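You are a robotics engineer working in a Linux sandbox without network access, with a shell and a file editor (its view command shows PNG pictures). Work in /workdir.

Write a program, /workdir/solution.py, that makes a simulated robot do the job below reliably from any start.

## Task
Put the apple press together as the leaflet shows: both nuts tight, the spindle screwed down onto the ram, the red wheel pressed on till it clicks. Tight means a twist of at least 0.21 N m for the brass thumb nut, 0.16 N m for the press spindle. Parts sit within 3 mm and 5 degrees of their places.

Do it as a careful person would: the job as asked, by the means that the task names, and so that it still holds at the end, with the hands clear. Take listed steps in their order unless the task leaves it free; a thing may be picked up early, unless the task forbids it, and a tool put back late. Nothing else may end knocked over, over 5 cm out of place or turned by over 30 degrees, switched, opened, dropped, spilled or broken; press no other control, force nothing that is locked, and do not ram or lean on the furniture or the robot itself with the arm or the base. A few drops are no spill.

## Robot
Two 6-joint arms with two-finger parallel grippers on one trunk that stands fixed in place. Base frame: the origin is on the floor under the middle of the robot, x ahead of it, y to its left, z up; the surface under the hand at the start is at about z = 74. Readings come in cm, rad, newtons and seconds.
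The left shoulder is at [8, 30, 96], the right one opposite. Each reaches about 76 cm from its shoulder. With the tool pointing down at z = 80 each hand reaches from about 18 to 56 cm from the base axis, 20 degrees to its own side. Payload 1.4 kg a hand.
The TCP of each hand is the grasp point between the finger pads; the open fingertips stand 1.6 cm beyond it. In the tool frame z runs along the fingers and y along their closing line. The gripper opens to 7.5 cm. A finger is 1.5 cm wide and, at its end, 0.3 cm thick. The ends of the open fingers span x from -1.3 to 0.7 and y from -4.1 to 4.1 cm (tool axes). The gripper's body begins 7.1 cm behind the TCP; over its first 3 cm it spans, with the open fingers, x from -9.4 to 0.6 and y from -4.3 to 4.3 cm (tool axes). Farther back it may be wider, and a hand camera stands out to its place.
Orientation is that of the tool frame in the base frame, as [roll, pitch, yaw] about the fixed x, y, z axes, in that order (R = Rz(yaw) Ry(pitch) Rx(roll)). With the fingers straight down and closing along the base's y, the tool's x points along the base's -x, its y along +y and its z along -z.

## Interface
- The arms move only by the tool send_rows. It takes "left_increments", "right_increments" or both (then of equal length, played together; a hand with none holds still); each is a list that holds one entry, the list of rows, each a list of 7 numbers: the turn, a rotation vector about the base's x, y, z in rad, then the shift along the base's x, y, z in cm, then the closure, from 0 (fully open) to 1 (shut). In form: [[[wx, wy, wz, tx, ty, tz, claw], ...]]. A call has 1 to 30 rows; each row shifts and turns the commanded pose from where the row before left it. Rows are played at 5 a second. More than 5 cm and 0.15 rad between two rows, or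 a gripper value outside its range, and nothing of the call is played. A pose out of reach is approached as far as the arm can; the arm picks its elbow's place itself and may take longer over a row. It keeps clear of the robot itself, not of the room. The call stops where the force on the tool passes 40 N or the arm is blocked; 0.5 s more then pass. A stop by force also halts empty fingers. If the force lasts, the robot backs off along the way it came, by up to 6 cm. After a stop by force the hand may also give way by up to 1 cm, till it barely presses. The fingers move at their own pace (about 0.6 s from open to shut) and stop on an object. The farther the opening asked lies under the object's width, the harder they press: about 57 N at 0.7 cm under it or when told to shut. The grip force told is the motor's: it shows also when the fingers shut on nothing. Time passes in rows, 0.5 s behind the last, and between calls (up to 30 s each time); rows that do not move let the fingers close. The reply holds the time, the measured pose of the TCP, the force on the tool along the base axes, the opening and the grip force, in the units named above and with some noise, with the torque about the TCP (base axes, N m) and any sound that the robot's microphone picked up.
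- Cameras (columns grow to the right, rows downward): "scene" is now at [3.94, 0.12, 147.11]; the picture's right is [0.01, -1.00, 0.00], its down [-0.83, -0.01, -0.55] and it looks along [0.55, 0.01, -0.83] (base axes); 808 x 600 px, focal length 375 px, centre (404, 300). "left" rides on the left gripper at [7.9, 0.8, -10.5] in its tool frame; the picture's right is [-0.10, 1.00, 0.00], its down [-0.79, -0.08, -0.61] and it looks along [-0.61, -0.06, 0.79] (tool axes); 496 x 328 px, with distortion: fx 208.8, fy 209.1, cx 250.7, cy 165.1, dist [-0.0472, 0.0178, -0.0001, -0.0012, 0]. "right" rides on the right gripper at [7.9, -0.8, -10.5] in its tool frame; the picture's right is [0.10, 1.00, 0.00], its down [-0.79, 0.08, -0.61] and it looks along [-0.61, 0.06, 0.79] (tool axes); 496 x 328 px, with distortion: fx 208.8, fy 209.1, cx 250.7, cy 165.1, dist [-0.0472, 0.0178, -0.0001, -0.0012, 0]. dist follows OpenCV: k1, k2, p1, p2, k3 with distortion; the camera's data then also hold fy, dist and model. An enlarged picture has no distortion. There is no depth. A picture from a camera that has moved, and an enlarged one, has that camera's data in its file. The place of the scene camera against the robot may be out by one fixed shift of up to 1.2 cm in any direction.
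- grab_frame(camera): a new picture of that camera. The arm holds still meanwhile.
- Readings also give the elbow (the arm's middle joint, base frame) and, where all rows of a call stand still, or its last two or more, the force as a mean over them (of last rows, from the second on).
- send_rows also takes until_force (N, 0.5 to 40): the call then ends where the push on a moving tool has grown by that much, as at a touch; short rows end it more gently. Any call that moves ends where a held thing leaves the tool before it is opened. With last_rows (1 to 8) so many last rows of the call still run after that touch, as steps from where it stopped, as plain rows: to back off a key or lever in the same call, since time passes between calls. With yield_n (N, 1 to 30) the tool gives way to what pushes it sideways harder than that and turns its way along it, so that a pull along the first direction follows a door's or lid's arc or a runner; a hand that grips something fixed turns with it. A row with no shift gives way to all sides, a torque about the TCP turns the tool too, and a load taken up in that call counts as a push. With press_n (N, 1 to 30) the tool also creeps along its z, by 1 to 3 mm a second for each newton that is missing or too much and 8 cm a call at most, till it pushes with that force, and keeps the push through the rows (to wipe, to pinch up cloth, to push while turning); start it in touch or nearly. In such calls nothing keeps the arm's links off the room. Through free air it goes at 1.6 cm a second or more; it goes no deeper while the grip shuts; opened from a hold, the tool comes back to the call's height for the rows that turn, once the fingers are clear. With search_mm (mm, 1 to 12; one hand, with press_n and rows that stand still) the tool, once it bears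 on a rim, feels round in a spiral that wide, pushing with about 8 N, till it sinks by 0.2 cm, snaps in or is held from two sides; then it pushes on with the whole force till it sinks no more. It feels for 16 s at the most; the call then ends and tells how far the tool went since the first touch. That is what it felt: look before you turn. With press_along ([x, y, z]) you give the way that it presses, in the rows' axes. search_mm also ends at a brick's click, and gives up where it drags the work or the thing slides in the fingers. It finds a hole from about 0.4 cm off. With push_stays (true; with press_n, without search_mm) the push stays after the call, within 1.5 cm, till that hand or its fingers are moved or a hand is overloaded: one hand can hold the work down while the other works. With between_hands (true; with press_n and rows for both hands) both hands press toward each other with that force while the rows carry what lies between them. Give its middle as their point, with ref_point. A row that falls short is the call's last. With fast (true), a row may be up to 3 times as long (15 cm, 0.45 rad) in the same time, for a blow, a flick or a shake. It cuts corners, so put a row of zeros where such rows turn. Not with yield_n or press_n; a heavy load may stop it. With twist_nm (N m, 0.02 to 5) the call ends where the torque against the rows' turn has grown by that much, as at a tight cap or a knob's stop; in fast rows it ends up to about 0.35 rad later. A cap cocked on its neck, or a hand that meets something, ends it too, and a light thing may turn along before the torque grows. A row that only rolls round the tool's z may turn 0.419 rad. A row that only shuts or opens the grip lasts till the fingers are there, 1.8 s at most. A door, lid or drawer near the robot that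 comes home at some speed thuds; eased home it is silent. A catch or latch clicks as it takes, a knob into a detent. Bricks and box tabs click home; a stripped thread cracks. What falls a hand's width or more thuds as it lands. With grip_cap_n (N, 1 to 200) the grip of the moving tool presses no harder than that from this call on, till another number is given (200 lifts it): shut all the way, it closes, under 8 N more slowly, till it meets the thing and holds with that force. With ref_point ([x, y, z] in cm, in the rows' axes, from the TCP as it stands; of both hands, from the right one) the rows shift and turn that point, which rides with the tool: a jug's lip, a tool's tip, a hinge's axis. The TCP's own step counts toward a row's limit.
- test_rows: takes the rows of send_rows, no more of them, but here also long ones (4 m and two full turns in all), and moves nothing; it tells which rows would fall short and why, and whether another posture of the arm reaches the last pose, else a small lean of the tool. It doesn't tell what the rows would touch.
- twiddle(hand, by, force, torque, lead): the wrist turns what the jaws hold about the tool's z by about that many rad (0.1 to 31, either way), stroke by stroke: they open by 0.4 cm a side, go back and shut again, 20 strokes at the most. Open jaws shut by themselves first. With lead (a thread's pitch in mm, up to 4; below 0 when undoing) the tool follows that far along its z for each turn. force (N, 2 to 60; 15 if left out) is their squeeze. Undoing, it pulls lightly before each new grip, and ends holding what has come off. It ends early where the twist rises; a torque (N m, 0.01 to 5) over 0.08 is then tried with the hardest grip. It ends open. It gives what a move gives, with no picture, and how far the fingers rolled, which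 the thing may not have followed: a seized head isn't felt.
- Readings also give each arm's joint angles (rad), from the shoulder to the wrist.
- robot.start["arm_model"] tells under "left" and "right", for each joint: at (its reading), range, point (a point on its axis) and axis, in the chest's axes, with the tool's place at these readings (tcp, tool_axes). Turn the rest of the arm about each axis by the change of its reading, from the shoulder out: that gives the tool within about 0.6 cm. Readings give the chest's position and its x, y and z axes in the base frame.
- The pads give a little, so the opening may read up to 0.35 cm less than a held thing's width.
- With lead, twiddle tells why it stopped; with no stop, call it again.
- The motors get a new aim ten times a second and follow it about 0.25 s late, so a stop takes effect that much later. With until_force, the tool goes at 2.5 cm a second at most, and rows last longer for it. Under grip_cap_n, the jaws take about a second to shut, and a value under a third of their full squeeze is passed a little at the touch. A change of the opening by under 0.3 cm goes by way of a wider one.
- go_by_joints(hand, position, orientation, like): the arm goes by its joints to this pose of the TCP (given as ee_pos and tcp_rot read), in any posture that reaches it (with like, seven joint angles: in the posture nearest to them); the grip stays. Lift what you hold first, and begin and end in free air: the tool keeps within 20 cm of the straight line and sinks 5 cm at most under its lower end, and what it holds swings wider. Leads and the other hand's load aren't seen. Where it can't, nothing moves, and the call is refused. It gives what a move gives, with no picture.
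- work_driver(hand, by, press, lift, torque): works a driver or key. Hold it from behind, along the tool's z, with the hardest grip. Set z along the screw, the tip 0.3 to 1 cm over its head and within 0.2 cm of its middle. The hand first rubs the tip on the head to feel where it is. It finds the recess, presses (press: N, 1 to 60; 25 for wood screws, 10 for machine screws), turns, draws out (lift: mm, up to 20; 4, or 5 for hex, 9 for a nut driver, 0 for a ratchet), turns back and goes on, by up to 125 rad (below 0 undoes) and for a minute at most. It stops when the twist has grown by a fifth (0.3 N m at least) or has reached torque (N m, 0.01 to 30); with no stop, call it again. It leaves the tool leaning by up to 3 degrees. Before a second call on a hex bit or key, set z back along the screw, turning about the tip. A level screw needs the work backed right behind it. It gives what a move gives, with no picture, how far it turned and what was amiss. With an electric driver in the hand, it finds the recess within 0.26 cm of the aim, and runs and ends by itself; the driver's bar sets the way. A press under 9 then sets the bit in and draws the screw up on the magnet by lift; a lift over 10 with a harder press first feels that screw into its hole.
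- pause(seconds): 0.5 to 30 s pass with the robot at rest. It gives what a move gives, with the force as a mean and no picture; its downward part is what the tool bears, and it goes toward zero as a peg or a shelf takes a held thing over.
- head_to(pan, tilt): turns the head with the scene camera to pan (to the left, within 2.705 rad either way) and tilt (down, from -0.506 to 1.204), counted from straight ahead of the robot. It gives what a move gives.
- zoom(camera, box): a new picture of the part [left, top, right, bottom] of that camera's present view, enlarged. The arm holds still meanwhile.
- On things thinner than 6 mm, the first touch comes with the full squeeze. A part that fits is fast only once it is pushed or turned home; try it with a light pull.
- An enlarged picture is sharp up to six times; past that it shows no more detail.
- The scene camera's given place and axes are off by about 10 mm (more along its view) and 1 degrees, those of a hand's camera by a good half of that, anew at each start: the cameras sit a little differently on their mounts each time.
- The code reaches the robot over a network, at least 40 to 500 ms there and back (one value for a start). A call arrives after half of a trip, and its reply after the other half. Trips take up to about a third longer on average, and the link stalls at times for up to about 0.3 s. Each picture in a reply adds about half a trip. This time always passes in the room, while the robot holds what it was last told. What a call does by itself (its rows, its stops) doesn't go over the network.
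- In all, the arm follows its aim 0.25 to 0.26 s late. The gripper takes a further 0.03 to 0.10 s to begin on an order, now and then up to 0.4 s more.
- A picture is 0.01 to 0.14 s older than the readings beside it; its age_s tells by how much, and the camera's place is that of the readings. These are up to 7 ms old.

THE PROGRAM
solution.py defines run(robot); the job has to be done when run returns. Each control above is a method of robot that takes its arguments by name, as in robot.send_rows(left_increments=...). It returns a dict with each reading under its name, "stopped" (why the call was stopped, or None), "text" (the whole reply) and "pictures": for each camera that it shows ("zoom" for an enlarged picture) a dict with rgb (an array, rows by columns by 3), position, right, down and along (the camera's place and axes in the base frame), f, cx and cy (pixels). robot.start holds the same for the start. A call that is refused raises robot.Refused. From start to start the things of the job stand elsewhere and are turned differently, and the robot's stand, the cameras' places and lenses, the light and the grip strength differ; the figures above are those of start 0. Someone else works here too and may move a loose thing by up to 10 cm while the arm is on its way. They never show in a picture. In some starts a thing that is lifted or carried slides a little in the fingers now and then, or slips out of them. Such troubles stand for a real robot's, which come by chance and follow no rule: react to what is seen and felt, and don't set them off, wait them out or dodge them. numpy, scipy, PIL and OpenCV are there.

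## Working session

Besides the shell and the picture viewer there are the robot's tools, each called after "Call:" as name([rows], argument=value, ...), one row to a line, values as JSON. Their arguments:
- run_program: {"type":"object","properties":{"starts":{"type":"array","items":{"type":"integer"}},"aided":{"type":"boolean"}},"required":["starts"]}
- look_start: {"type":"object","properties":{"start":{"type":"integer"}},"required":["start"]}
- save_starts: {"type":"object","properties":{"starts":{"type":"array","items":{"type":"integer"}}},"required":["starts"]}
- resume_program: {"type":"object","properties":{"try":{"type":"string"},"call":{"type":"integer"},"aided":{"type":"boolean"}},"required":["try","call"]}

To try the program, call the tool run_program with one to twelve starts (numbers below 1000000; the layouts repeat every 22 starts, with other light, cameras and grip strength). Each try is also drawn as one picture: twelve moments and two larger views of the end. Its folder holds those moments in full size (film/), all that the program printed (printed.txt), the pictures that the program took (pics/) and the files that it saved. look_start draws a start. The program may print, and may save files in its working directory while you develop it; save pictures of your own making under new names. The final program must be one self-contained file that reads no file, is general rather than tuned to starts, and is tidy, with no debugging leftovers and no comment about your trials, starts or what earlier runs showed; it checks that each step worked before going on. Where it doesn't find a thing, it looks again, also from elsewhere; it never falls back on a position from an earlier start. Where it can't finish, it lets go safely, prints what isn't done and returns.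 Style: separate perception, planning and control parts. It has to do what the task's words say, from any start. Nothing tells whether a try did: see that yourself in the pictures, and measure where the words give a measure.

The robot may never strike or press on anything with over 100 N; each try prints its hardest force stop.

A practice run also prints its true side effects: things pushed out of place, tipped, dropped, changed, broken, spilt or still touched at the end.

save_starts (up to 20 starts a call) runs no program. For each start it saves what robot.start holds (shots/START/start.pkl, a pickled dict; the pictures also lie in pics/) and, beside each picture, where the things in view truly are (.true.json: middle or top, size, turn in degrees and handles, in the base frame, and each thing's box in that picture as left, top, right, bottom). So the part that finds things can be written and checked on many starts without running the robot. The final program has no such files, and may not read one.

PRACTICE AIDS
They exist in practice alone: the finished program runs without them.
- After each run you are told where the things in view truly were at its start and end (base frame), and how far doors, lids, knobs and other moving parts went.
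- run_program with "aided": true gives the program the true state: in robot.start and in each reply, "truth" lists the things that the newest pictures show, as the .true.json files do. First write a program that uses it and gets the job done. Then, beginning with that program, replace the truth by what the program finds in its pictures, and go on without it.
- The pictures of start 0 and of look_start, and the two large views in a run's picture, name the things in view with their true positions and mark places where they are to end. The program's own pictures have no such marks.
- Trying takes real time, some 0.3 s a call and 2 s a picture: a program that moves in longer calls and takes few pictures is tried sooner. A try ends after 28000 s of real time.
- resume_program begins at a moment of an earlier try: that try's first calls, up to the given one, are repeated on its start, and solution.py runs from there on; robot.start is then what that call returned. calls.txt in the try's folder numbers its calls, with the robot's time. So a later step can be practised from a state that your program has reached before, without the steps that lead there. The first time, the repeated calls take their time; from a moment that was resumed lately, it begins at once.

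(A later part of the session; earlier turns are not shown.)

```bash
cd /workdir; cat src/87_handling.py src/88_fastening.py src/85_moves.py
```

```text
# =============================================================================
# Control: picking up, lining up and letting go
# =============================================================================

class Unseen(Setback):
    """The fingers hold something, but the cameras do not find it there."""


def spread_about(body, point, turn, shift):
    """Covariance of a body that may turn about a point of its parent's frame, and shift."""
    lever = np.eye(6)
    lever[3:, :3] = np.cross(np.eye(3), body.local[:3, 3] - point).T
    return lever @ spread(turn, shift) @ lever.T


def between_pads(in_hand, grasp):
    """The pads centre a part between them and align it; the rest of its pose stays as it was."""
    off = step_between(pose(PINCH), in_hand @ grasp.tool @ pose(PINCH)) * (0, 1, 0, 1, 0, 1)
    return stepped(pose(PINCH), off) @ pose(-PINCH) @ inv(grasp.tool)


class Handler:
    """Handles single parts, watching with the hand camera and the head camera."""

    TRIALS = ((0, 0), (-0.14, 0), (0, 0), (0.14, 0), (-0.28, 0), (-0.08, 0.12), (-0.08, -0.12), (0.28, 0), (0.1, 0.12), (0.1, -0.12))
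    DRAG_PUSH, SNAP_PUSHES = 3.0, (3, 5, 8, 12)

    def __init__(self, mover):
        self.mover, self.sight, self.rig, self.world = mover, mover.sight, mover.rig, mover.world

    def look(self, arm, part, also=(), before=None, border=2.0):
        """Fit the hand and a part to both cameras' views of that part and of some more points."""
        points = np.vstack([corners_of(part), *also])
        views = [self.sight.hand_view(arm, points, border), self.sight.head_view(points, border)]
        landmarks = [other for other in self.world.obstacles(part) if other.kind != "leaflet"
                     and np.linalg.norm(other.position[:2] - part.position[:2]) < 22]
        return self.sight.fix(arm, views, landmarks, [part], before=before).good

    def check(self, arm, stopped=None):
        if arm.held is not None and arm.width < arm.hold_width - min(0.15 + 0.12 * arm.hold_width, 0.5):
            kind = arm.held.kind
            self.world.parts.remove(arm.held)
            arm.held = None
            raise Setback(f"the {kind} slipped out of the fingers")
        if stopped:
            raise Setback(f"the {arm.name} arm was stopped: {stopped}")

    def reach(self, arm, target, within=0.15, shift=1.0):
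        """Bring the fingertips to their place along a straight line, by the readings alone."""
        trim = np.zeros(6)
        for attempt in range(5):
            wanting = arm.error(target, PINCH)
            miss = max(np.linalg.norm(wanting[3:]), 8 * np.linalg.norm(wanting[:3]))
            if miss < within + 0.02 * attempt:
                break
            if miss > 0.7 and attempt < 2:
                self.check(arm, arm.slide_to(target, shift))
            else:
                goal = arm.angles_for(target)
                self.check(arm, arm.settle_to(goal + arm.resting(goal) + trim))
                trim += np.clip(0.45 * (goal - arm.q), -0.3 * DEG, 0.3 * DEG)

    # -- picking up and letting go --------------------------------------------

    def _close_in(self, arm, part, tool, way, width):
        """Come down over a part along a way, finding the part anew at each point of it."""
        self.mover.go(arm, shifted(part.pose @ tool, way[-1]), width)
        arm.anchor()
        for offset in way[::-1]:
            self.reach(arm, shifted(part.pose @ tool, offset), 0.8, 2.0)
            part.cov = resting_spread(part, 0.1, 1.5) if part.kind == "stave" else resting_spread(part, 0.4, 3)
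            if not self.look(arm, part):
                raise Setback(f"the {part.kind} is not where it was")
        self.reach(arm, shifted(part.pose @ tool, way[0]), 0.3)

    def pick(self, move):
        """Take a part from where it rests and lift it."""
        arm, part, grasp, way = move.arm, move.part, move.grasp, move.get.way
        part.local = move.get.where
        self._close_in(arm, part, grasp.tool, way, grasp.width + move.source.room)
        self.reach(arm, part.pose @ grasp.tool, 0.17, 0.7)
        in_hand = inv(arm.pose) @ part.pose
        arm.set_width(0)
        print('   closed',arm.width,grasp.width)
        if not -0.2 < grasp.width - arm.width < (0.55 if part.kind == "spindle" else 0.4):
            arm.set_width(grasp.width + move.source.room)
            raise Setback(f"the fingers did not close on the {part.kind}")
        self._take(arm, part, grasp, in_hand)
        self.check(arm, arm.slide(way[0], 0.7))

    @staticmethod
    def _take(arm, part, grasp, in_hand):
        part.parent, part.local, part.askew = arm.hand, between_pads(in_hand, grasp), False
        part.cov = spread_about(part, PINCH, (1, 2.5, 1), (0.2, 0.06, 0.2))
        arm.held, arm.grasp, arm.borne, arm.hold_width = part, grasp, 1.0, arm.width

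    def release(self, arm, rise):
        """Let go, opening as far as there is room, and rise clear."""
        part = arm.held
        part.attach(None)
        arm.held = None
        arm.relax()
        way_up = arm.angles_for(np.array([shifted(arm.pose, Z * height) for height in (0, rise / 2)]))
        rooms = [room for room in (2.4, 1.6, 1.1, 0.7)
                 if Space(arm, self.world.obstacles(part), arm.grasp.width + room).gaps(way_up, 1).min() > 0.2]
        arm.set_width(arm.grasp.width + max(rooms, default=0.45))
        self.check(arm, arm.slide(rise * Z, 0.8))

    def drag(self, drag):
        """Press the shut fingertips lightly on a part and draw it along the table."""
        arm, part = drag.arm, drag.part
        self._close_in(arm, part, drag.tool, [4 * Z], 0)
        start = part.pose @ drag.tool
        self.reach(arm, shifted(start, 0.3 * Z), 0.17, 0.7)
        path = arm.angles_for(np.array([start] * 3 + list(line_between(start, shifted(start, drag.way), 0.4))))
        pushes = [arm.yielding(q, -self.DRAG_PUSH * Z, lowest_tip(start[:3, :3])) for q in path]
        self.check(arm, arm.play(np.add(arm.aims_along(path), pushes)))
        part.local = shifted(part.pose, drag.way)
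        self.check(arm, arm.slide(4 * Z, 0.7))

    def back_off(self, arm):
        """After a setback: rise clear of the work. A part that is stuck fast is let go where it is."""
        arm.anchor()
        self.check(arm)
        for _ in range(3):
            if self.mover.space(arm).gaps(arm.q[None])[0] > 1.5:
                return
            height = arm.pose[2, 3]
            self.check(arm, arm.slide(3.5 * Z, 0.7))
            if arm.held is not None and arm.pose[2, 3] < height + 0.8:
                arm.held.askew = True
                self.release(arm, 4)

    # -- lining up and fitting ------------------------------------------------

    def watch(self, arm, goal):
        """See how the held part lies in the hand and against its goal."""
        part = arm.held
        self.check(arm)
        before = part, part.local, part.cov + spread_about(part, PINCH, (0.3, 0.5, 0.3), 0.04)
        for turn, shift in (((0.7, 4, 0.7), (0.5, 0.06, 0.5)), ((2, 15, 2), (1.0, 0.1, 1.0))):
            part.local = between_pads(part.local, arm.grasp)
            part.cov = spread_about(part, PINCH, turn, shift)
            if self.look(arm, part, [goal[:3, 3]], before):
                return
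        raise Unseen(f"the {part.kind} is not seen in the hand")

    @staticmethod
    def offset(arm, goal):
        """The turn and shift that the held part still needs to reach a goal."""
        return step_between(arm.held.pose, goal)

    def bring(self, arm, where, within=0.3, shift=1.0):
        self.reach(arm, where @ inv(arm.held.local), within, shift)

    def carry(self, arm, put):
        """Carry the held part along a station's way, looking at each point of it."""
        self.mover.go(arm, shifted(put.where, put.way[-1]) @ inv(arm.held.local))
        for offset in put.way[:0:-1]:
            self.bring(arm, shifted(put.where, offset), 0.6)
            self.watch(arm, shifted(put.where, put.way[0]))
            self._check_room(arm, [shifted(put.where, offset) for offset in (put.way[0], put.early * Z)])

    def _check_room(self, arm, wheres):
        """Make sure that the hand can bring its part to some poses, the way the part now lies in it."""
        qs, margins = arm.calibration.inverse(np.array(wheres) @ inv(arm.held.local))
        print('   room',margins,Space(arm, self.world.obstacles(), arm.width).gaps(qs, 0.25))
        if margins.min() < -0.03 or Space(arm, self.world.obstacles(), arm.width).gaps(qs, 0.25).min() < -0.25:
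            raise Setback(f"the {arm.held.kind} has shifted too far in the fingers")

    @staticmethod
    def drift(arm):
        """How the held part moves for each cm that the shoulder alone lowers it."""
        motion = arm.slopes(arm.q, arm.held.local[:3, 3])[3:, 1]
        return motion / -motion[2]

    def wanting(self, arm, entry):
        """The turn and the sideways shift by which the shoulder alone would miss the entry."""
        step = self.offset(arm, entry)
        step[3:] += self.drift(arm) * step[5]
        return step

    def line_up(self, arm, entry, station, tries=5):
        """With the wrist alone, bring the held part where the shoulder would lower it onto the entry.

        Gives the number of corrections made.
        """
        weights = np.array([1 / (3 * DEG), 1 / (3 * DEG), 2 / station.turn, 50, 50, 1.5])
        trim = np.zeros(6)
        for attempt in range(tries):
            wanting = self.wanting(arm, entry)
            if np.linalg.norm(wanting[3:5]) < station.within and abs(wanting[2]) < station.turn:
                return attempt
            slopes = arm.slopes(arm.q, arm.held.local[:3, 3])[:, 3:]
            slopes[3:5] += np.outer(self.drift(arm)[:2], slopes[5])
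            goal = arm.read + np.append(np.zeros(3), np.linalg.lstsq(slopes * weights[:, None], wanting * weights, rcond=None)[0])
            self.check(arm, arm.shake_to(goal + arm.resting(goal) + trim))
            trim[3:] += (goal - arm.read)[3:] / (attempt + 1.5)
        return tries

    def hover(self, arm, entry, station, height=0.8):
        """Hold the part just above an entry, lined up with it as the cameras tell."""
        for _ in range(3):
            self.bring(arm, shifted(entry, -height * self.drift(arm)), 0.3)
            self.watch(arm, entry)
            wanting = self.wanting(arm, entry)
            if np.linalg.norm(wanting[3:5]) < 0.4 and np.linalg.norm(wanting[:3]) < 2 * DEG and self.offset(arm, entry)[5] < -0.3:
                break
        if self.line_up(arm, entry, station):
            self.watch(arm, entry)
            self.line_up(arm, entry, station)

    def dip(self, arm, depth):
        """Lower the held part by the shoulder alone."""
        shoulder = np.eye(6)[1]
        change = shoulder * depth / -arm.slopes(arm.q, arm.held.local[:3, 3])[5, 1]
        aim = arm.read + arm.resting(arm.q) + shoulder * arm.FRICTION
        self.check(arm, arm.play([aim + change * share for share in np.linspace(0, 1, int(depth / 0.3) + 2)]))

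    def snap(self, arm, goal):
        """Push the held part straight down, harder and harder, till it is heard to snap home."""
        q, point = arm.angles_for(shifted(goal, 0.4 * Z) @ inv(arm.held.local)) - arm.q + arm.read, arm.held.local[:3, 3]
        for push in self.SNAP_PUSHES:
            if "snap" in self.rig.sounds or "click" in self.rig.sounds:
                break
            self.check(arm, arm.play([q + arm.resting(q) + arm.yielding(q, -push * Z, point)] * 3))
            print('   push',push,self.offset(arm,goal)[3:],self.rig.sounds)
        self.check(arm, arm.relax())

    def enter(self, arm, station, goal):
        """Get the held part started in its place; where it lands on the rim, try again a little to one side."""
        outward = unit((arm.held.position - arm.camera.position) * (1, 1, 0))
        for along, across in self.TRIALS:
            entry = shifted(goal, station.depth * Z + along * outward + across * np.cross(Z, outward))
            self.hover(arm, entry, station)
            print('   before dip',self.wanting(arm,entry)[3:5],self.offset(arm,entry)[:3]/DEG,'h %.2f'%-self.offset(arm,entry)[5])
            self.rig.sounds = ""
            self.dip(arm, 1.6 - self.offset(arm, entry)[5])
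            if station.snaps:
                self.snap(arm, goal)
            print('   after dip',self.offset(arm,entry)[3:],self.offset(arm,entry)[:3]/DEG)
            if self.offset(arm, entry)[5] > (0.7 if station.snaps else 0.45):
                return
        raise Setback(f"the {arm.held.kind} does not go into its place")

    def lower(self, arm, where):
        """Lower the held part; where it sticks, shake it and push a little harder."""
        for beyond in (0.3, 1.2, 2.4):
            self.check(arm, arm.slide_to(shifted(where, -beyond * Z) @ inv(arm.held.local), 0.5))
            print('   lowered',self.offset(arm,where)[3:],self.offset(arm,where)[:3]/DEG)
            if self.offset(arm, where)[5] < -0.5:
                self.check(arm, arm.shake_to(arm.aim))
            if self.offset(arm, where)[5] > -0.25:
                return

    def place(self, arm, station, put):
        """Put the held part down at a station, and see how it has come to rest."""
        part, goal = arm.held, put.where
        self.carry(arm, put)
        if station.depth:
            self.enter(arm, station, goal)
        else:
            self.bring(arm, shifted(goal, 1.5 * Z))
            with contextlib.suppress(Unseen):
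                self.watch(arm, goal)
        if not station.snaps:
            self.lower(arm, shifted(goal, put.early * Z))
        self.release(arm, 5 if part.kind == "stave" else 4)
        self._inspect(arm, part, shifted(goal, station.thread.travel * Z) if station.thread else goal)

    def _inspect(self, arm, part, goal):
        for part.local, part.cov in ((goal, spread((1.5, 1.5, 2), (0.15, 0.15, 0.6))), (part.local, spread(4, (0.4, 0.4, 1)))):
            if self.look(arm, part):
                part.askew = abs(part.position[2] - goal[2, 3]) > 0.3 or tilt_of(part.pose) > 3 * DEG
                print('   INSPECT',part.kind,step_between(goal,part.pose)[:3]/DEG,step_between(goal,part.pose)[3:])
                if not part.askew and goal[2, 3] < TABLE_TOP + 1:
                    part.local = upright(*part.position[:2], goal[2, 3], yaw_of(part.pose))
                return
        self.world.parts.remove(part)
        raise Setback(f"the {part.kind} is not where it was put")


# =============================================================================
# Control: screwing parts down
# =============================================================================

class Fastener:
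    """Turns nuts and the spindle. The tool leans, so each stroke swings the whole hand round the thread's axis."""

    FRICTION_TWIST, FIRST_TWIST, SEATED = 0.15, 0.25, 0.3

    def __init__(self, handler):
        self.handler, self.mover, self.rig = handler, handler.mover, handler.rig

    @staticmethod
    def _arc(arm, tool, axis, angle, drop, step):
        """Aims that swing a tool pose round an upright axis."""
        shares = np.linspace(0, 1, int(abs(angle) / step) + 2)[1:]
        return arm.aims_along(arm.angles_for(np.array([shifted(turned(tool, Z * angle * k, axis), -Z * drop * k) for k in shares])))

    def _height(self, arm, seat):
        """How far a part on its thread stands above its seat."""
        part = seat.part
        part.cov = spread((0.4, 0.4, 20 if PERIODS[part.kind] else 0), (0.06, 0.06, 0.2))
        if not self.handler.look(arm, part):
            raise Setback(f"the {part.kind} is not seen on its thread")
        return part.position[2] - seat.where[2, 3]

    def screw(self, seat, sweep):
        """Screw a part that rests on its thread down till it is tight."""
        arm, part, thread, width = sweep.arm, seat.part, seat.thread, sweep.grasp.width + sweep.ROOM
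        drop, stiff = thread.pitch * sweep.angle / (2 * np.pi), False

        def start():
            return pose(part.position, sweep.where[:3, :3]) @ sweep.grasp.tool

        self.mover.go(arm, shifted(start(), 2.5 * Z), width)
        arm.anchor()
        for stroke in range(int(1.5 * thread.travel / drop) + 8):
            if stroke % 3 == 0 or stiff:
                height = self._height(arm, seat)
                print('  stroke',stroke,'height %.2f'%height,'yaw %.0f'%(yaw_of(part.pose)/DEG))
            self.handler.reach(arm, start(), 0.35, 0.7)
            first = arm.pose
            try:
                self._grip(arm, part, thread)
                if height < self.SEATED and (stiff or height < -0.05):
                    seat.tight = self._tighten(arm, part, thread, sweep.angle, drop)
                    stiff = False
                else:
                    stiff = self._spin(arm, part, sweep.angle, drop, height < drop + self.SEATED)
            finally:
                arm.set_width(width, grip_cap_n=200)
            angle = -step_between(first, arm.pose)[2]
            height -= drop * angle / sweep.angle
            part.local = shifted(part.pose @ upright(0, 0, 0, -angle), (seat.where[2, 3] + max(height, 0) - part.position[2]) * Z)
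            if seat.tight:
                return self.handler.check(arm, arm.slide(3 * Z))
            self.handler.check(arm, arm.play(self._arc(arm, turned(start(), -Z * angle, part.position), part.position, angle, 0, 8 * DEG)))
        raise Setback(f"the {part.kind} does not get tight")

    @staticmethod
    def _grip(arm, part, thread):
        arm.set_width(0, grip_cap_n=thread.grip)
        if not 2.4 < arm.width < 3.4:
            raise Setback(f"the fingers did not close on the {part.kind}")

    def _spin(self, arm, part, angle, drop, near_the_end):
        """One stroke; gives whether it met a resistance."""
        first=arm.pose
        aims = self._arc(arm, arm.pose, part.position, -angle, drop + 0.05, (5 if near_the_end else 7.5) * DEG)
        stopped = arm.play(aims, twist_nm=self.FIRST_TWIST) if near_the_end else arm.play(aims)
        print('     spin %.0f Tz %.2f'%(-step_between(first,arm.pose)[2]/DEG,arm.torque[2]),arm.force,'w',arm.width,(apply(arm.pose,PINCH)-part.position).round(2),stopped)
        if stopped:
            arm.anchor()
        return bool(stopped)

    def _tighten(self, arm, part, thread, angle, drop):
        """One stroke in short steps; gives whether the twist has reached its mark."""
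        first=arm.pose
        for aim in self._arc(arm, arm.pose, part.position, -angle, drop / 2, 4 * DEG):
            self.handler.check(arm, arm.play([aim]))
            twist = arm.torque[2] + np.cross(arm.pose[:3, 3] - part.position, arm.force)[2] / 100
            print('     %.0f Tz %.2f %.2f'%(-step_between(first,arm.pose)[2]/DEG,arm.torque[2],twist),arm.force,'w',arm.width,(apply(arm.pose,PINCH)-part.position).round(2))
            if twist > thread.twist + self.FRICTION_TWIST:
                break
        arm.relax()
        return twist > thread.twist + self.FRICTION_TWIST


# =============================================================================
# Control: moves through free air, and getting to know the arms
# =============================================================================

class Mover:
    """Moves the arms along clear routes."""

    def __init__(self, sight):
        self.sight, self.rig, self.world = sight, sight.rig, sight.world

    @staticmethod
    def parking(arm):
        return np.array([arm.side * 1.3, 0, 1.3, 1.2, 0, 0])

    def space(self, arm, width=0.0):
        load = None if arm.held is None else part_outline(arm.held.kind).moved(arm.held.local)
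        return Space(arm, self.world.obstacles(), max(width, arm.width), load, self.rig.other(arm))

    def clear_the_view(self):
        """Raise both hands from where they start and swing them to the sides."""
        rows = {arm: arm.rows_to([arm.chain.inverse(shifted(arm.command, 9 * Z))[0], self.parking(arm)]) for arm in self.rig.arms}
        stopped = self.rig.play(rows)
        if stopped:
            raise Setback(f"the arms were stopped: {stopped}")

    def park(self, arm):
        if np.abs(arm.q - self.parking(arm)).max() > 0.1:
            self._travel(arm, self.parking(arm))

    def go(self, arm, target, width=None):
        """Go to a tool pose or to joint angles with the other arm out of the way; on the way, open to a width."""
        self.park(self.rig.other(arm))
        if np.ndim(target) == 2:
            target, margin = arm.calibration.inverse(target)
            if margin < -0.02:
                raise Setback(f"out of reach for the {arm.name} arm")
        self._travel(arm, target, width)

    def _travel(self, arm, goal, width=None):
        path = self.space(arm).route(arm.q, goal)
        if path is None:
            raise Setback(f"no clear way for the {arm.name} arm")
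        stopped = arm.travel(path, width)
        if stopped:
            raise Setback(f"the {arm.name} arm was stopped: {stopped}")

    def viewpoints(self, arm, point, distances, count):
        """Joint angles from which the hand camera looks at a point, as different from each other as may be."""
        bearing = np.arctan2(*(point - arm.chain.origin)[1::-1])
        tools = []
        for turn, lean, roll, distance in itertools.product((0, -25, 25, -50, 50), (20, 0, 35, 50), (0, -30, 30), distances):
            rotation = tool_rotation(bearing + turn * DEG, lean * DEG, roll * DEG) @ arm.camera.local[:3, :3]
            if rotation[2, 2] < -0.3:
                tools.append(pose(point - distance * rotation[:, 2], rotation) @ inv(arm.camera.local))
        qs, margins = arm.calibration.inverse(np.array(tools))
        qs = qs[margins > 0.12]
        qs = qs[self.space(arm).gaps(qs) > 2.9] if len(qs) else qs
        chosen = list(qs[:1])
        while 0 < len(chosen) < min(count, len(qs)):
            chosen.append(qs[np.linalg.norm(qs[:, None] - np.array(chosen), axis=-1).min(1).argmax()])
        return chosen

    def lookouts(self, spots, count):
        """Arms, their joint angles and the spots in view, such that the hand cameras see most of some spots."""
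        options = []
        for arm in self.rig.arms:
            tools = [pose((x, arm.side * y, TABLE_TOP + z), tool_rotation(-arm.side * turn * DEG, lean * DEG))
                     for x, y, z, turn, lean in itertools.product((40, 49, 58), (8, 18, 28, 38), (17, 26), (0, 30, 60, 85), (-5, 15, 35))]
            qs, margins = arm.calibration.inverse(np.array(tools))
            qs = qs[margins > 0.12]
            for q in qs[self.space(arm).gaps(qs) > 2.9]:
                camera = arm.calibration.forward(q) @ arm.camera.local
                x, y, depth = apply(inv(camera), spots).T
                seen = (np.abs(x) < 0.9 * depth) & (y > -0.65 * depth) & (y < 0.1 * depth) & (depth < 42)
                seen[seen] = self.sight.unhidden(camera[:3, 3], spots[seen])
                options.append((arm, q, seen))
        weights = np.ones(len(spots))
        for _ in range(count):
            arm, q, seen = options.pop(int(np.argmax([weights @ option[2] for option in options])))
            weights[seen] *= 0.25
            if seen.any():
                yield arm, q, spots[seen]

    def calibrate(self, arm):
        """Measure how the camera sits on the hand, then learn the arm's errors from views of the press."""
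        self._measure_mount(arm)
        press = self.world.one("press")
        good = 0
        for q in self.viewpoints(arm, press.position + 7 * Z, (30, 26, 36), 7):
            self.go(arm, q)
            landmarks = [part for part in self.world.parts if part.kind in ("press", "rack")]
            good += self.sight.fix(arm, [self.sight.hand_view(arm, corners_of(press), 2)], landmarks).good
            if good == 4:
                return
        if good < 2:
            raise Setback(f"the {arm.name} hand's camera does not find the press")

    def _measure_mount(self, arm):
        spots = [pose((x, arm.side * y, TABLE_TOP + z), tool_rotation(0, -12 * DEG))
                 for z in (13, 18) for x, y in ((30, 52), (36, 55), (34, 45), (38, 38))]
        qs, margins = arm.calibration.inverse(np.array(spots))
        for number, q in enumerate(qs[(margins > 0.05) & (self.space(arm).gaps(qs) > 2.9)]):
            self.go(arm, q, FULL_WIDTH)
            if number == 0:
                view = self.sight.hand_view(arm)
                arm.camera.balance(view, view.on_plane(view.size * grid((0.1, 0.9), (0.25, 0.6), 0.05)[:, :2], TABLE_TOP))
            if self.sight.fit_mount(arm):
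                arm.set_width(3.0)
                self.sight.fit_mount(arm)
                return
        raise Setback(f"the {arm.name} hand's camera does not find its fingers")
```

```bash
cd /workdir; cat src/80_routes.py src/82_grasps.py src/83_planner.py
```

```text
# =============================================================================
# Planning: clearances and routes
# =============================================================================

LEVERS = np.array([60, 60, 45, 30, 24, 16])


def carry(poses, points):
    """Points of a frame at each of many poses."""
    return np.einsum("nij,pj->npi", poses[:, :3, :3], points) + poses[:, None, :3, 3]


def link_spheres(arm, qs):
    """Centres and radii of spheres round an arm's links."""
    (shoulder, elbow, wrist, flange), rotation = arm.calibration.links(qs)
    motor = -4.0 * rotation[..., 0]
    centres = [flange, flange + motor, wrist, wrist + motor] + [wrist + (elbow - wrist) * k for k in (0.25, 0.5, 0.75, 1)] \
        + [elbow + (shoulder - elbow) * k for k in (0.3, 0.6)]
    return np.stack(centres, -2), np.array([4, 4, 4.2, 4.2, 4.5, 5.5, 6.5, 7, 6, 6])


def hand_spheres(arm, qs):
    """A few coarse spheres round a gripper."""
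    points = np.array([(-0.5, 0, -0.5), (-4, 0, -7), (-4.4, 0, -13), CAMERA_BOX * (1, arm.side, 1), (3, 0, -12)])
    return carry(arm.calibration.forward(qs), points), np.array([4.5, 7.5, 4, 2.5, 3])


class Space:
    """What an arm, with what it holds, has to keep clear of."""

    WIDE = 3.0

    def __init__(self, arm, obstacles, width, load=None, other=None):
        self.arm, self.obstacles = arm, obstacles
        self.outline = gripper_outline(arm.side, round(width, 1))
        if load is not None:
            self.outline += load
        self.other = None
        if other is not None:
            spheres = [link_spheres(other, other.q[None]), hand_spheres(other, other.q[None])]
            self.other = np.vstack([s[0][0] for s in spheres]), np.concatenate([s[1] for s in spheres])

    def gaps(self, qs, floor=0.0):
        """The clearance at each set of joint angles; the table counts as lower by floor."""
        arm = self.arm
        tools = arm.calibration.forward(qs)
        links, radii = link_spheres(arm, qs)
        points = carry(tools, self.outline.points)
        gaps = np.minimum(clearance(self.obstacles, points, self.outline.radii, self.WIDE),
                          clearance(self.obstacles, links, radii, self.WIDE))
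        gaps = np.minimum(gaps, (points[..., 2] - self.outline.radii).min(1) - TABLE_TOP + floor)
        gaps = np.minimum(gaps, (links[..., 2] - radii).min(1) - TABLE_TOP)
        camera = carry(tools, (CAMERA_BOX * (1, arm.side, 1))[None])
        gaps = np.minimum(gaps, 3 * (np.linalg.norm(links[:, 4:] - camera, axis=-1) - (5, 5.5, 6, 6, 6, 6)).min(1))
        if self.other is not None:
            hand, hand_radii = hand_spheres(arm, qs)
            centres, radii = np.concatenate([links, hand], 1), np.concatenate([radii, hand_radii])
            apart = np.linalg.norm(centres[:, :, None] - self.other[0], axis=-1) - radii[:, None] - self.other[1]
            gaps = np.minimum(gaps, apart.min((1, 2)))
        return gaps

    def route(self, start, goal):
        """Joint angles along a clear way, closer together where it is narrow; None if none is found."""
        ends = self.gaps(np.array([start, goal]))
        best, best_want = None, np.inf
        for number, vias in enumerate(self._detours(start, goal)):
            path = self._densify([start, *vias, goal])
            travel = np.cumsum(np.append(0, np.abs(np.diff(path, axis=0) * LEVERS).max(1)))
            away = np.array([travel, travel[-1] - travel])
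            needed = np.minimum((ends[:, None] + 0.05 * np.maximum(away - 12, 0)).min(0) - 0.2, 0.7)
            liked = np.minimum((ends[:, None] + 0.15 * away).min(0) - 0.25, 2.2)
            if np.any(self.gaps(path[2::4]) < needed[2::4]):
                continue
            gaps = self.gaps(path)
            want = np.max(liked - gaps)
            if np.all(gaps >= needed) and want < best_want:
                best, best_want = self._pace(path, gaps), want
            if best_want <= 0.05 * number:
                break
        return best

    def _detours(self, start, goal):
        calibration = self.arm.calibration
        yield []
        ends = calibration.forward(np.array([start, goal]))
        for rises in ((0, 5), (5, 0), (5, 5), (0, 11), (11, 0), (5, 11), (11, 5), (11, 11), (18, 11), (11, 18), (20, 20)):
            vias = [self._lifted(q, tool, rise) for q, tool, rise in zip((start, goal), ends, rises) if rise]
            yield vias
        random = np.random.default_rng(1)
        for _ in range(60):
            back = [shifted(tool, Z * random.uniform(0, 10) - tool[:3, 2] * random.uniform(0, 8)) for tool in ends]
            vias, margins = calibration.inverse(np.array(back))
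            vias = [via if margin > 0 else q for via, margin, q in zip(vias, margins, (start, goal))]
            middle = (vias[0] + vias[1]) / 2 + random.normal((0, -0.3, -0.1, 0, 0, 0), 0.25)
            yield [vias[0], np.clip(middle, self.arm.chain.low + 0.1, self.arm.chain.high - 0.1), vias[1]]

    def _lifted(self, q, tool, rise):
        lifted, margin = self.arm.calibration.inverse(shifted(tool, Z * rise))
        return lifted if margin > 0.02 else q - np.array([0, rise / 50, 0, 0, 0, 0])

    @staticmethod
    def _densify(corners):
        path = [corners[0]]
        for a, b in zip(corners, corners[1:]):
            path += list(np.linspace(a, b, int(np.abs((b - a) * LEVERS).max() / 1.2) + 2)[1:])

    @staticmethod
    def _pace(path, gaps):
        near = np.array([gaps[max(k - 3, 0):k + 4].min() for k in range(len(path))])
        kept, k = [], 0
        while k < len(path) - 1:
            k = min(k + (4 if near[k:k + 5].min() > 2.9 else 2 if near[k] > 1.2 else 1), len(path) - 1)
            kept.append(path[k])
        return kept


# =============================================================================
# Planning: grasps
# =============================================================================


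class Grasp:
    """A pose of the tool in a part's frame: the fingertips meet at a point, leaning about their closing line."""

    def __init__(self, point, azimuth, lean, width, merit=0.0):
        closing = heading(azimuth * DEG)
        approach = rot(closing * lean * DEG) @ -Z
        rotation = np.column_stack([np.cross(closing, approach), closing, approach])
        self.tool = pose(np.asarray(point) - rotation @ PINCH, rotation)
        self.lean, self.width, self.merit = lean, width, merit
        outline = gripper_outline(1, width)
        self.clears_table = np.min(apply(self.tool, outline.points)[:, 2] - outline.radii) > -0.2


def tool_rotation(azimuth, lean, roll=0.0):
    """The tool pointing down, leaning outward along an azimuth."""
    return rot(Z * azimuth) @ rot(Y * (np.pi - lean)) @ rot(Z * roll)


def lowest_tip(rotation):
    """The middle of the lowest edge of the shut fingertips, in the tool's frame."""
    z, _, outer, _, front, back = FINGER[0]
    return min(np.array([(front, 0, z), (back, 0, z), (PINCH[0], outer, z), (PINCH[0], -outer, z)]), key=lambda tip: rotation[2] @ tip)


def stave_grasps():
    for depth, merit in ((0.25, -0.6), (0.6, -0.25), (1.1, -0.1), (1.8, 0), (3.2, 0)):
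        for lean in range(-80, 41, 10):
            point = (STAVE_LENGTH - depth) * Z
            yield Grasp(point, 90, lean, 2.4, merit - 0.004 * abs(lean))
            for aside in (0, -0.6 * np.sign(lean)) if abs(lean) > 15 else (0,):
                yield Grasp(point + aside * -Y, 0, lean, 1.0, merit - 0.004 * abs(lean) - 0.1 * abs(aside))
            if lean <= -40 and depth > 0.5:
                yield Grasp(point - 0.25 * X, 90, lean, 2.4, merit - 0.004 * abs(lean) - 0.3)


def hoop_grasps(wall, wall_merit):
    for lean, azimuth in itertools.product(range(-55, 31, 5), (90, 270)):
        for out, height, merit in ((7.7, 0.7, 0), (8.1, 0.8, -0.1), (8.4, 1.1, -0.4)):
            yield Grasp((out, 0, height), azimuth, lean, 0.96, merit)
    for azimuth in range(30, 151, 15):
        for lean, flip in itertools.product(range(-50, 31, 10), (0, 180)):
            yield Grasp((6.61 - wall / 2) * heading(azimuth * DEG) + 0.75 * Z, azimuth + flip, lean, wall, wall_merit)


def beam_grasps():
    for along, lean in itertools.product((-7, -4, 0, 4, 7), range(-60, 31, 5)):
        yield Grasp((along, 0, 1.2), 90, lean, 3.6, -0.07 * abs(along))
    for azimuth, lean in itertools.product(range(0, 180, 15), range(0, 66, 8)):
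        yield Grasp((0, 0, 3.25), azimuth, -lean, 2.96, -1.0)


def round_grasps(width, heights, azimuth=0):
    for (height, merit), lean in itertools.product(heights, [*range(-79, 21, 3), -51, -53, -54]):
        yield Grasp((0, 0, height), azimuth, lean, width, merit - 0.003 * abs(lean))


GRASPS = {
    "stave": list(stave_grasps()),
    "black hoop": list(hoop_grasps(0.26, -0.3)),
    "flanged hoop": list(hoop_grasps(1.41, -0.8)),
    "ram": list(round_grasps(2.96, [(7.6, 0), (8.4, -0.1), (5.5, -0.1)])),
    "beam": list(beam_grasps()),
    "nut": list(round_grasps(3.08, [(1.1, 0), (1.4, -0.3)])),
    "spindle": [*round_grasps(3.18, [(8.0, 0)]), *round_grasps(3.18, [(8.0, -0.1)], 30)],
    "wheel": list(round_grasps(3.18, [(1.6, 0), (1.95, -0.2)])),
}
TURNING_GRASPS = {"nut": [Grasp(1.1 * Z, 0, -lean, 3.08, -0.003 * lean) for lean in (35, 45, 55, 65)],
                  "spindle": [Grasp(8.1 * Z, 30, -lean, 3.2, -0.003 * lean) for lean in (40, 50, 60, 70)]}

# Where the fingertips press to drag a part: how far beyond its axis, and at what height.
DRAG_POINTS = {"nut": (0.7, NUT_HEIGHT), "wheel": (-2.8, 0.8)}


def symmetries(kind, fallen=False):
    """The turns that leave a thing looking the same; a fallen stave may also be taken by its other end."""
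    turns = np.array([upright(0, 0, 0, yaw) for yaw in np.arange(0, 359 * DEG, PERIODS[kind] or 12 * DEG)])
    return np.vstack([turns, pose(STAVE_LENGTH * Z, rot(X * np.pi)) @ turns]) if fallen and kind == "stave" else turns


class Station:
    """Where a part is picked up or put down, and the ways there: offsets of the part, from the last to the first.

    The fingers need some room beyond the part's width. The part may be let go
    early, by some cm above its place, at some cost. Where it goes into or onto
    something, it enters at some depth above, within some tolerance sideways.
    """

    TURNS = {"stave": 0.6 * DEG, "beam": 0.4 * DEG, "black hoop": 1.5 * DEG, "flanged hoop": 1.5 * DEG}

    def __init__(self, kind, where, ways, room, early=((0.0, 0.0),), depth=0.0, within=0.07):
        self.kind, self.where, self.ways, self.room, self.early = kind, where, ways, room, early
        self.depth, self.within, self.turn = depth, within, self.TURNS.get(kind, 10 * DEG)
        self.thread, self.snaps = None, False


class Choice:
    """The best way to use one grasp at one station."""

    def __init__(self, rating, where, way, early):
        self.rating, self.where, self.way, self.early = rating, where, way, early


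class Transfer:
    """One arm takes a part from where it is to a station."""

    def __init__(self, arm, part, grasp, source, get, station, put):
        self.arm, self.part, self.grasp = arm, part, grasp
        self.source, self.get, self.station, self.put = source, get, station, put
        self.rating = grasp.merit + get.rating + put.rating


class Sweep:
    """One arm turns a part by some angle with each stroke, beginning with the grasp at a pose."""

    ROOM = 2.0

    def __init__(self, rating, arm, grasp, where, angle):
        self.rating, self.arm, self.grasp, self.where, self.angle = rating, arm, grasp, where, angle


class Drag:
    """One arm presses its fingertips, at a pose in a part's frame, on that part and draws it along the table."""

    def __init__(self, rating, arm, part, tool, way):
        self.rating, self.arm, self.part, self.tool, self.way = rating, arm, part, tool, way


def resting_place(kind, where):
    """The station of a part that rests, or is to rest, on the table or in the rack."""
    if kind == "stave":
        in_rack = where[2, 3] > TABLE_TOP + 0.3 and tilt_of(where) < 0.5
        return Station(kind, where, [[5 * Z]], 1.2, depth=in_rack * (RACK_TOP - RACK_SLOTS[0][2]))
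    return Station(kind, where, [[4 * Z] if kind in ("ram", "spindle") else [4 * Z, 10 * Z]], 1.6)


# =============================================================================
# Planning: which arm takes which part where, and with which grasp
# =============================================================================

def best_of(moves):
    return max((move for move in moves if move is not None), key=lambda move: move.rating, default=None)


def favourites(choices, count=14):
    """The better half of the choices that also serve on the table, thinned out evenly."""
    ranked = sorted((grasp for grasp in choices if grasp.clears_table), key=lambda grasp: -choices[grasp].rating - grasp.merit)
    ranked = ranked[:max(count, len(ranked) // 2)]
    return {grasp: choices[grasp] for grasp in ranked[::max(len(ranked) // count, 1)]}


class Planner:
    """Rates grasps by reach and room: 0 is at ease, -2 is awkward."""

    OTHER_WAY, REGRASP, AWKWARD = 0.5, 0.8, -2.3

    def __init__(self, rig, world):
        self.rig, self.world = rig, world
        self.failed = []

    def _distrust(self, arm, grasp):
        """What a grasp loses for being like those that have failed."""
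        return 0.4 * sum(arm is its_arm and grasp.width == its.width and abs(grasp.lean - its.lean) <= 10 for its_arm, its in self.failed)

    @staticmethod
    def _reach(arm, tools, offsets):
        """Joint angles for tool poses at some offsets, and the poses' ratings for reach alone."""
        qs, margins = arm.calibration.inverse(np.array([pose(offset) @ tools for offset in offsets]))
        margin = margins.min(0)
        rating = -1.2 * ramp(margin, 0.25, 0) ** 2 - 0.05 * np.sum(qs[0, ..., 4:] ** 2, -1)
        return qs, np.where(margin > 0.015, rating, -np.inf)

    def _rate(self, space, tools, offsets, ratings):
        """Lowers the ratings of tool poses that lack room or reach at some offsets, to -inf for impossible ones."""
        qs, reach = self._reach(space.arm, tools, offsets)
        gap = np.where(np.isfinite(reach + ratings), np.inf, -1.0)
        for q in qs:
            alive = np.flatnonzero(gap > 0.05)
            if len(alive):
                gap[alive] = np.minimum(gap[alive], space.gaps(q[alive], floor=0.25))
        room = -1.5 * ramp(gap, 0.6, 0) ** 2 - 0.3 * ramp(gap, 2, 0)
        return np.where(gap > 0.05, np.minimum(reach + room, ratings), -np.inf)

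    def choices(self, arm, kind, station, obstacles, grasps=None):
        """For each grasp that serves at a station: the best of the part's symmetric poses."""
        grasps = GRASPS[kind] if grasps is None else grasps
        wheres = station.where @ symmetries(kind, tilt_of(station.where) > 0.8)
        found = {}
        for width in {grasp.width for grasp in grasps}:
            alike = [grasp for grasp in grasps if grasp.width == width]
            tools = (wheres @ np.array([grasp.tool for grasp in alike])[:, None]).reshape(-1, 4, 4)
            space = Space(arm, obstacles, width + station.room)
            ways = np.array([self._rate(space, tools, way, np.zeros(len(tools))) - self.OTHER_WAY * number
                             for number, way in enumerate(station.ways)])
            for early, cost in station.early:
                ratings = self._rate(space, tools, [early * Z], ways.max(0)).reshape(len(alike), -1) - cost
                for grasp, row, best_ways in zip(alike, ratings, ways.argmax(0).reshape(ratings.shape)):
                    k, rating = row.argmax(), row.max() - self._distrust(arm, grasp) / 2
                    if rating > (found[grasp].rating if grasp in found else -np.inf):
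                        found[grasp] = Choice(rating, wheres[k], station.ways[best_ways[k]], early)
        return found

    def ease(self, kind, station, obstacles, grasps=None):
        """The best rating that any arm gets at a station; grasps may be given for each arm."""
        return max((choice.rating + grasp.merit for arm in self.rig.arms
                    for grasp, choice in self.choices(arm, kind, station, obstacles, grasps and grasps[arm]).items()), default=-9)

    def direct(self, parts, station):
        """The best way to take one of some like parts to a station in one go, or None."""
        moves = []
        for arm in self.rig.arms:
            nearest = sorted(parts, key=lambda part: np.linalg.norm(part.position[:2] - arm.chain.origin[:2]))
            puts = self.choices(arm, parts[0].kind, station, self.world.obstacles(nearest[0]))
            for part in nearest[:5] if puts else ():
                source = resting_place(part.kind, part.pose)
                gets = self.choices(arm, part.kind, source, self.world.obstacles(part), list(puts))
                moves += [Transfer(arm, part, grasp, source, get, station, puts[grasp]) for grasp, get in gets.items()]
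        return best_of(moves)

    def by_way_of(self, wheres, part, seat, later=()):
        """The best way to set a part down in one of some poses, from where it can go on to its seat, or None.

        Later bodies will stand in the way by the time that it goes on.
        """
        kind, source, now = part.kind, resting_place(part.kind, part.pose), self.world.obstacles(part)
        gets = {arm: favourites(self.choices(arm, kind, source, now)) for arm in self.rig.arms}
        puts = {arm: favourites(self.choices(arm, kind, seat, now + list(later))) for arm in self.rig.arms}
        room = self._room(kind, wheres, now)
        detour = np.linalg.norm(wheres[:, :2, 3] - part.position[:2], axis=1) \
            + 2 * np.linalg.norm(wheres[:, :2, 3] - seat.where[:2, 3], axis=1)
        bonus = np.where(room > 2.5, 0.03 * room, -np.inf) - 0.003 * detour
        hope = self._hope(kind, wheres, gets) + np.maximum(self._hope(kind, wheres, puts), -6) + bonus
        moves = []
        for k in [k for k in np.argsort(-hope)[:24] if np.isfinite(hope[k]) and any(puts.values())]:
            station = resting_place(kind, wheres[k])
            move = best_of(Transfer(arm, part, grasp, source, gets[arm][grasp], station, put) for arm in self.rig.arms
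                           for grasp, put in self.choices(arm, kind, station, now, list(gets[arm])).items())
            if move is not None:
                onward = [get.rating + grasp.merit + puts[arm][grasp].rating for arm in self.rig.arms
                          for grasp, get in self.choices(arm, kind, station, now + list(later), list(puts[arm])).items()]
                move.rating = 0.6 * move.rating + max(onward, default=-6) + bonus[k] - self.REGRASP
                moves.append(move)
        return best_of(moves)

    @staticmethod
    def _room(kind, wheres, obstacles):
        """The free room round a part in each of some resting poses; a slot in the rack counts as roomy."""
        room = clearance(obstacles, carry(wheres, part_outline(kind).points[::3]), 0, 12)
        return np.where(wheres[:, 2, 3] > TABLE_TOP + 0.3, 12, room)

    def refuge(self, arm):
        """A station and a choice for setting down what an arm holds, just as it lies in the hand; None if there is none."""
        kind, obstacles, grasp = arm.held.kind, self.world.obstacles(), copy.copy(arm.grasp)
        grasp.tool = inv(arm.held.local)
        wheres = self.world.resting_poses(kind)
        room = self._room(kind, wheres, obstacles)
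        hope = self._hope(kind, wheres, {arm: {grasp: Choice(0, None, None, 0)}}) + np.where(room > 2.5, 0.03 * room, -np.inf) \
            - 0.004 * np.linalg.norm(wheres[:, :2, 3] - arm.pose[:2, 3], axis=1)
        for k in [k for k in np.argsort(-hope)[:60] if np.isfinite(hope[k])]:
            station = resting_place(kind, wheres[k])
            for choice in self.choices(arm, kind, station, obstacles, [grasp]).values():
                return station, choice
        return None

    def drag(self, part):
        """The best way to draw a part nearer that is too far away to be grasped, or None."""
        obstacles, drags = self.world.obstacles(part), []
        for arm in self.rig.arms if part.kind in DRAG_POINTS else ():
            bearing = np.arctan2(*(part.position - arm.chain.origin)[1::-1])
            point = part.position + DRAG_POINTS[part.kind][0] * heading(bearing) + DRAG_POINTS[part.kind][1] * Z
            rotations = [tool_rotation(bearing, lean * DEG, roll * DEG) for lean in range(40, 69, 4) for roll in (0, -90, 90)]
            tools = np.array([pose(point - rotation @ lowest_tip(rotation), rotation) for rotation in rotations])
            for turn in np.array([0, -25, 25, -50, 50]) * DEG:
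                way = -7 * heading(bearing + turn)
                if self._room(part.kind, np.array([shifted(part.pose, way * share) for share in (0.3, 0.6, 1)]), obstacles).min() > 1:
                    ratings = self._rate(Space(arm, obstacles, 0), tools, [0 * Z, 4 * Z, way / 2, way], np.zeros(len(tools)))
                    drags += [Drag(rating - 0.5 * abs(turn), arm, part, inv(part.pose) @ tool, way)
                              for rating, tool in zip(ratings, tools) if np.isfinite(rating)]
        return best_of(drags)

    def _hope(self, kind, wheres, choices):
        """For each pose of a part, the best rating that some grasps might get there if nothing were in the way."""
        hope = np.full(len(wheres), -np.inf)
        alike = wheres[:, None] @ symmetries(kind)[::1 if PERIODS[kind] else 3]
        for arm, own in choices.items():
            for grasp, choice in own.items():
                reach = self._reach(arm, alike @ grasp.tool, [0 * Z, 8 * Z])[1].max(1)
                hope = np.maximum(hope, reach + choice.rating + grasp.merit)
        return hope

    def next_move(self, parts, seat):
        """The best next move toward filling a seat with one of some like parts, or None."""
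        move = self.direct(parts, seat)
        if move is None or move.rating < self.AWKWARD:
            wheres = self.world.resting_poses(seat.kind)
            move = best_of([move] + [self.by_way_of(wheres, part, seat) for part in parts[:2]])
        return move

    def blocker(self, parts, seat):
        """The loose part that most hinders filling a seat, if there is one."""
        def ease(*except_for):
            obstacles = self.world.obstacles(*parts, *except_for)
            return self.ease(seat.kind, seat, obstacles) \
                + max(self.ease(seat.kind, resting_place(seat.kind, part.pose), obstacles) for part in parts[:2])

        spots = np.array([seat.where[:2, 3]] + [part.position[:2] for part in parts[:2]])
        near = [other for other in self.world.obstacles(*parts) if not other.fitted and other.kind != "stave"
                and np.linalg.norm(spots - other.position[:2], axis=1).min() < 28]
        needed = ease() + 0.7
        gains = {other: ease(other) for other in near}
        return max((other for other in near if gains[other] > needed), key=gains.get, default=None)

    def shut_in(self, part, later):
        """Whether a part would be much harder to take once some later bodies stand in the press."""
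        source, now = resting_place(part.kind, part.pose), self.world.obstacles(part)
        then = self.ease(part.kind, source, now + later)
        return then < -0.9 and self.ease(part.kind, source, now) > then + 0.3

    def aside(self, part, seat, later):
        """The best way to set a part down where it is out of the way of the work, or None."""
        wheres = self.world.resting_poses(part.kind)
        offsets = wheres[:, :2, 3] - self.world.one("press").position[:2]
        apart = np.linalg.norm(wheres[:, :2, 3] - part.position[:2], axis=1) > 10
        return self.by_way_of(wheres[apart & (offsets[:, 1] < -23)], part, seat, later)

    def sweep(self, part, seat):
        """The best way to turn a part clockwise on its seat, stroke by stroke, or None."""
        step, count = 4 * DEG, 90
        wheres = np.array([seat.where @ upright(0, 0, 0, -k * step) for k in range(count)])
        sweeps = []
        for arm, grasp in itertools.product(self.rig.arms, TURNING_GRASPS[part.kind]):
            space = Space(arm, self.world.obstacles(part), grasp.width + Sweep.ROOM)
            ratings = np.tile(self._rate(space, wheres @ grasp.tool, [0 * Z, (seat.thread.travel + 1) * Z], np.zeros(count)), 2)
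            for first, length in itertools.product(range(count), range(8, 40)):
                rating = 0.07 * length + ratings[first:first + length + 1].min() + grasp.merit
                if np.isfinite(rating):
                    sweeps.append(Sweep(rating, arm, grasp, wheres[first], length * step))
        return best_of(sweeps)

    def stave_order(self, seats, staves):
        """The order in which to fill the pockets: the one that can best be filled last is taken out first."""
        fixed = [body for body in self.world.obstacles() if body.fitted]
        usable = {}
        for arm in self.rig.arms:
            nearest = min(staves, key=lambda stave: np.linalg.norm(stave.position - arm.chain.origin))
            usable[arm] = list(self.choices(arm, "stave", resting_place("stave", nearest.pose), fixed)) or None
        stand_ins = {seat: Part("stave", seat.where) for seat in seats}
        order = []
        while stand_ins:
            order.insert(0, max(stand_ins, key=lambda seat: self.ease(
                "stave", seat, fixed + [part for other, part in stand_ins.items() if other is not seat], usable)))
            del stand_ins[order[0]]
        return order
```

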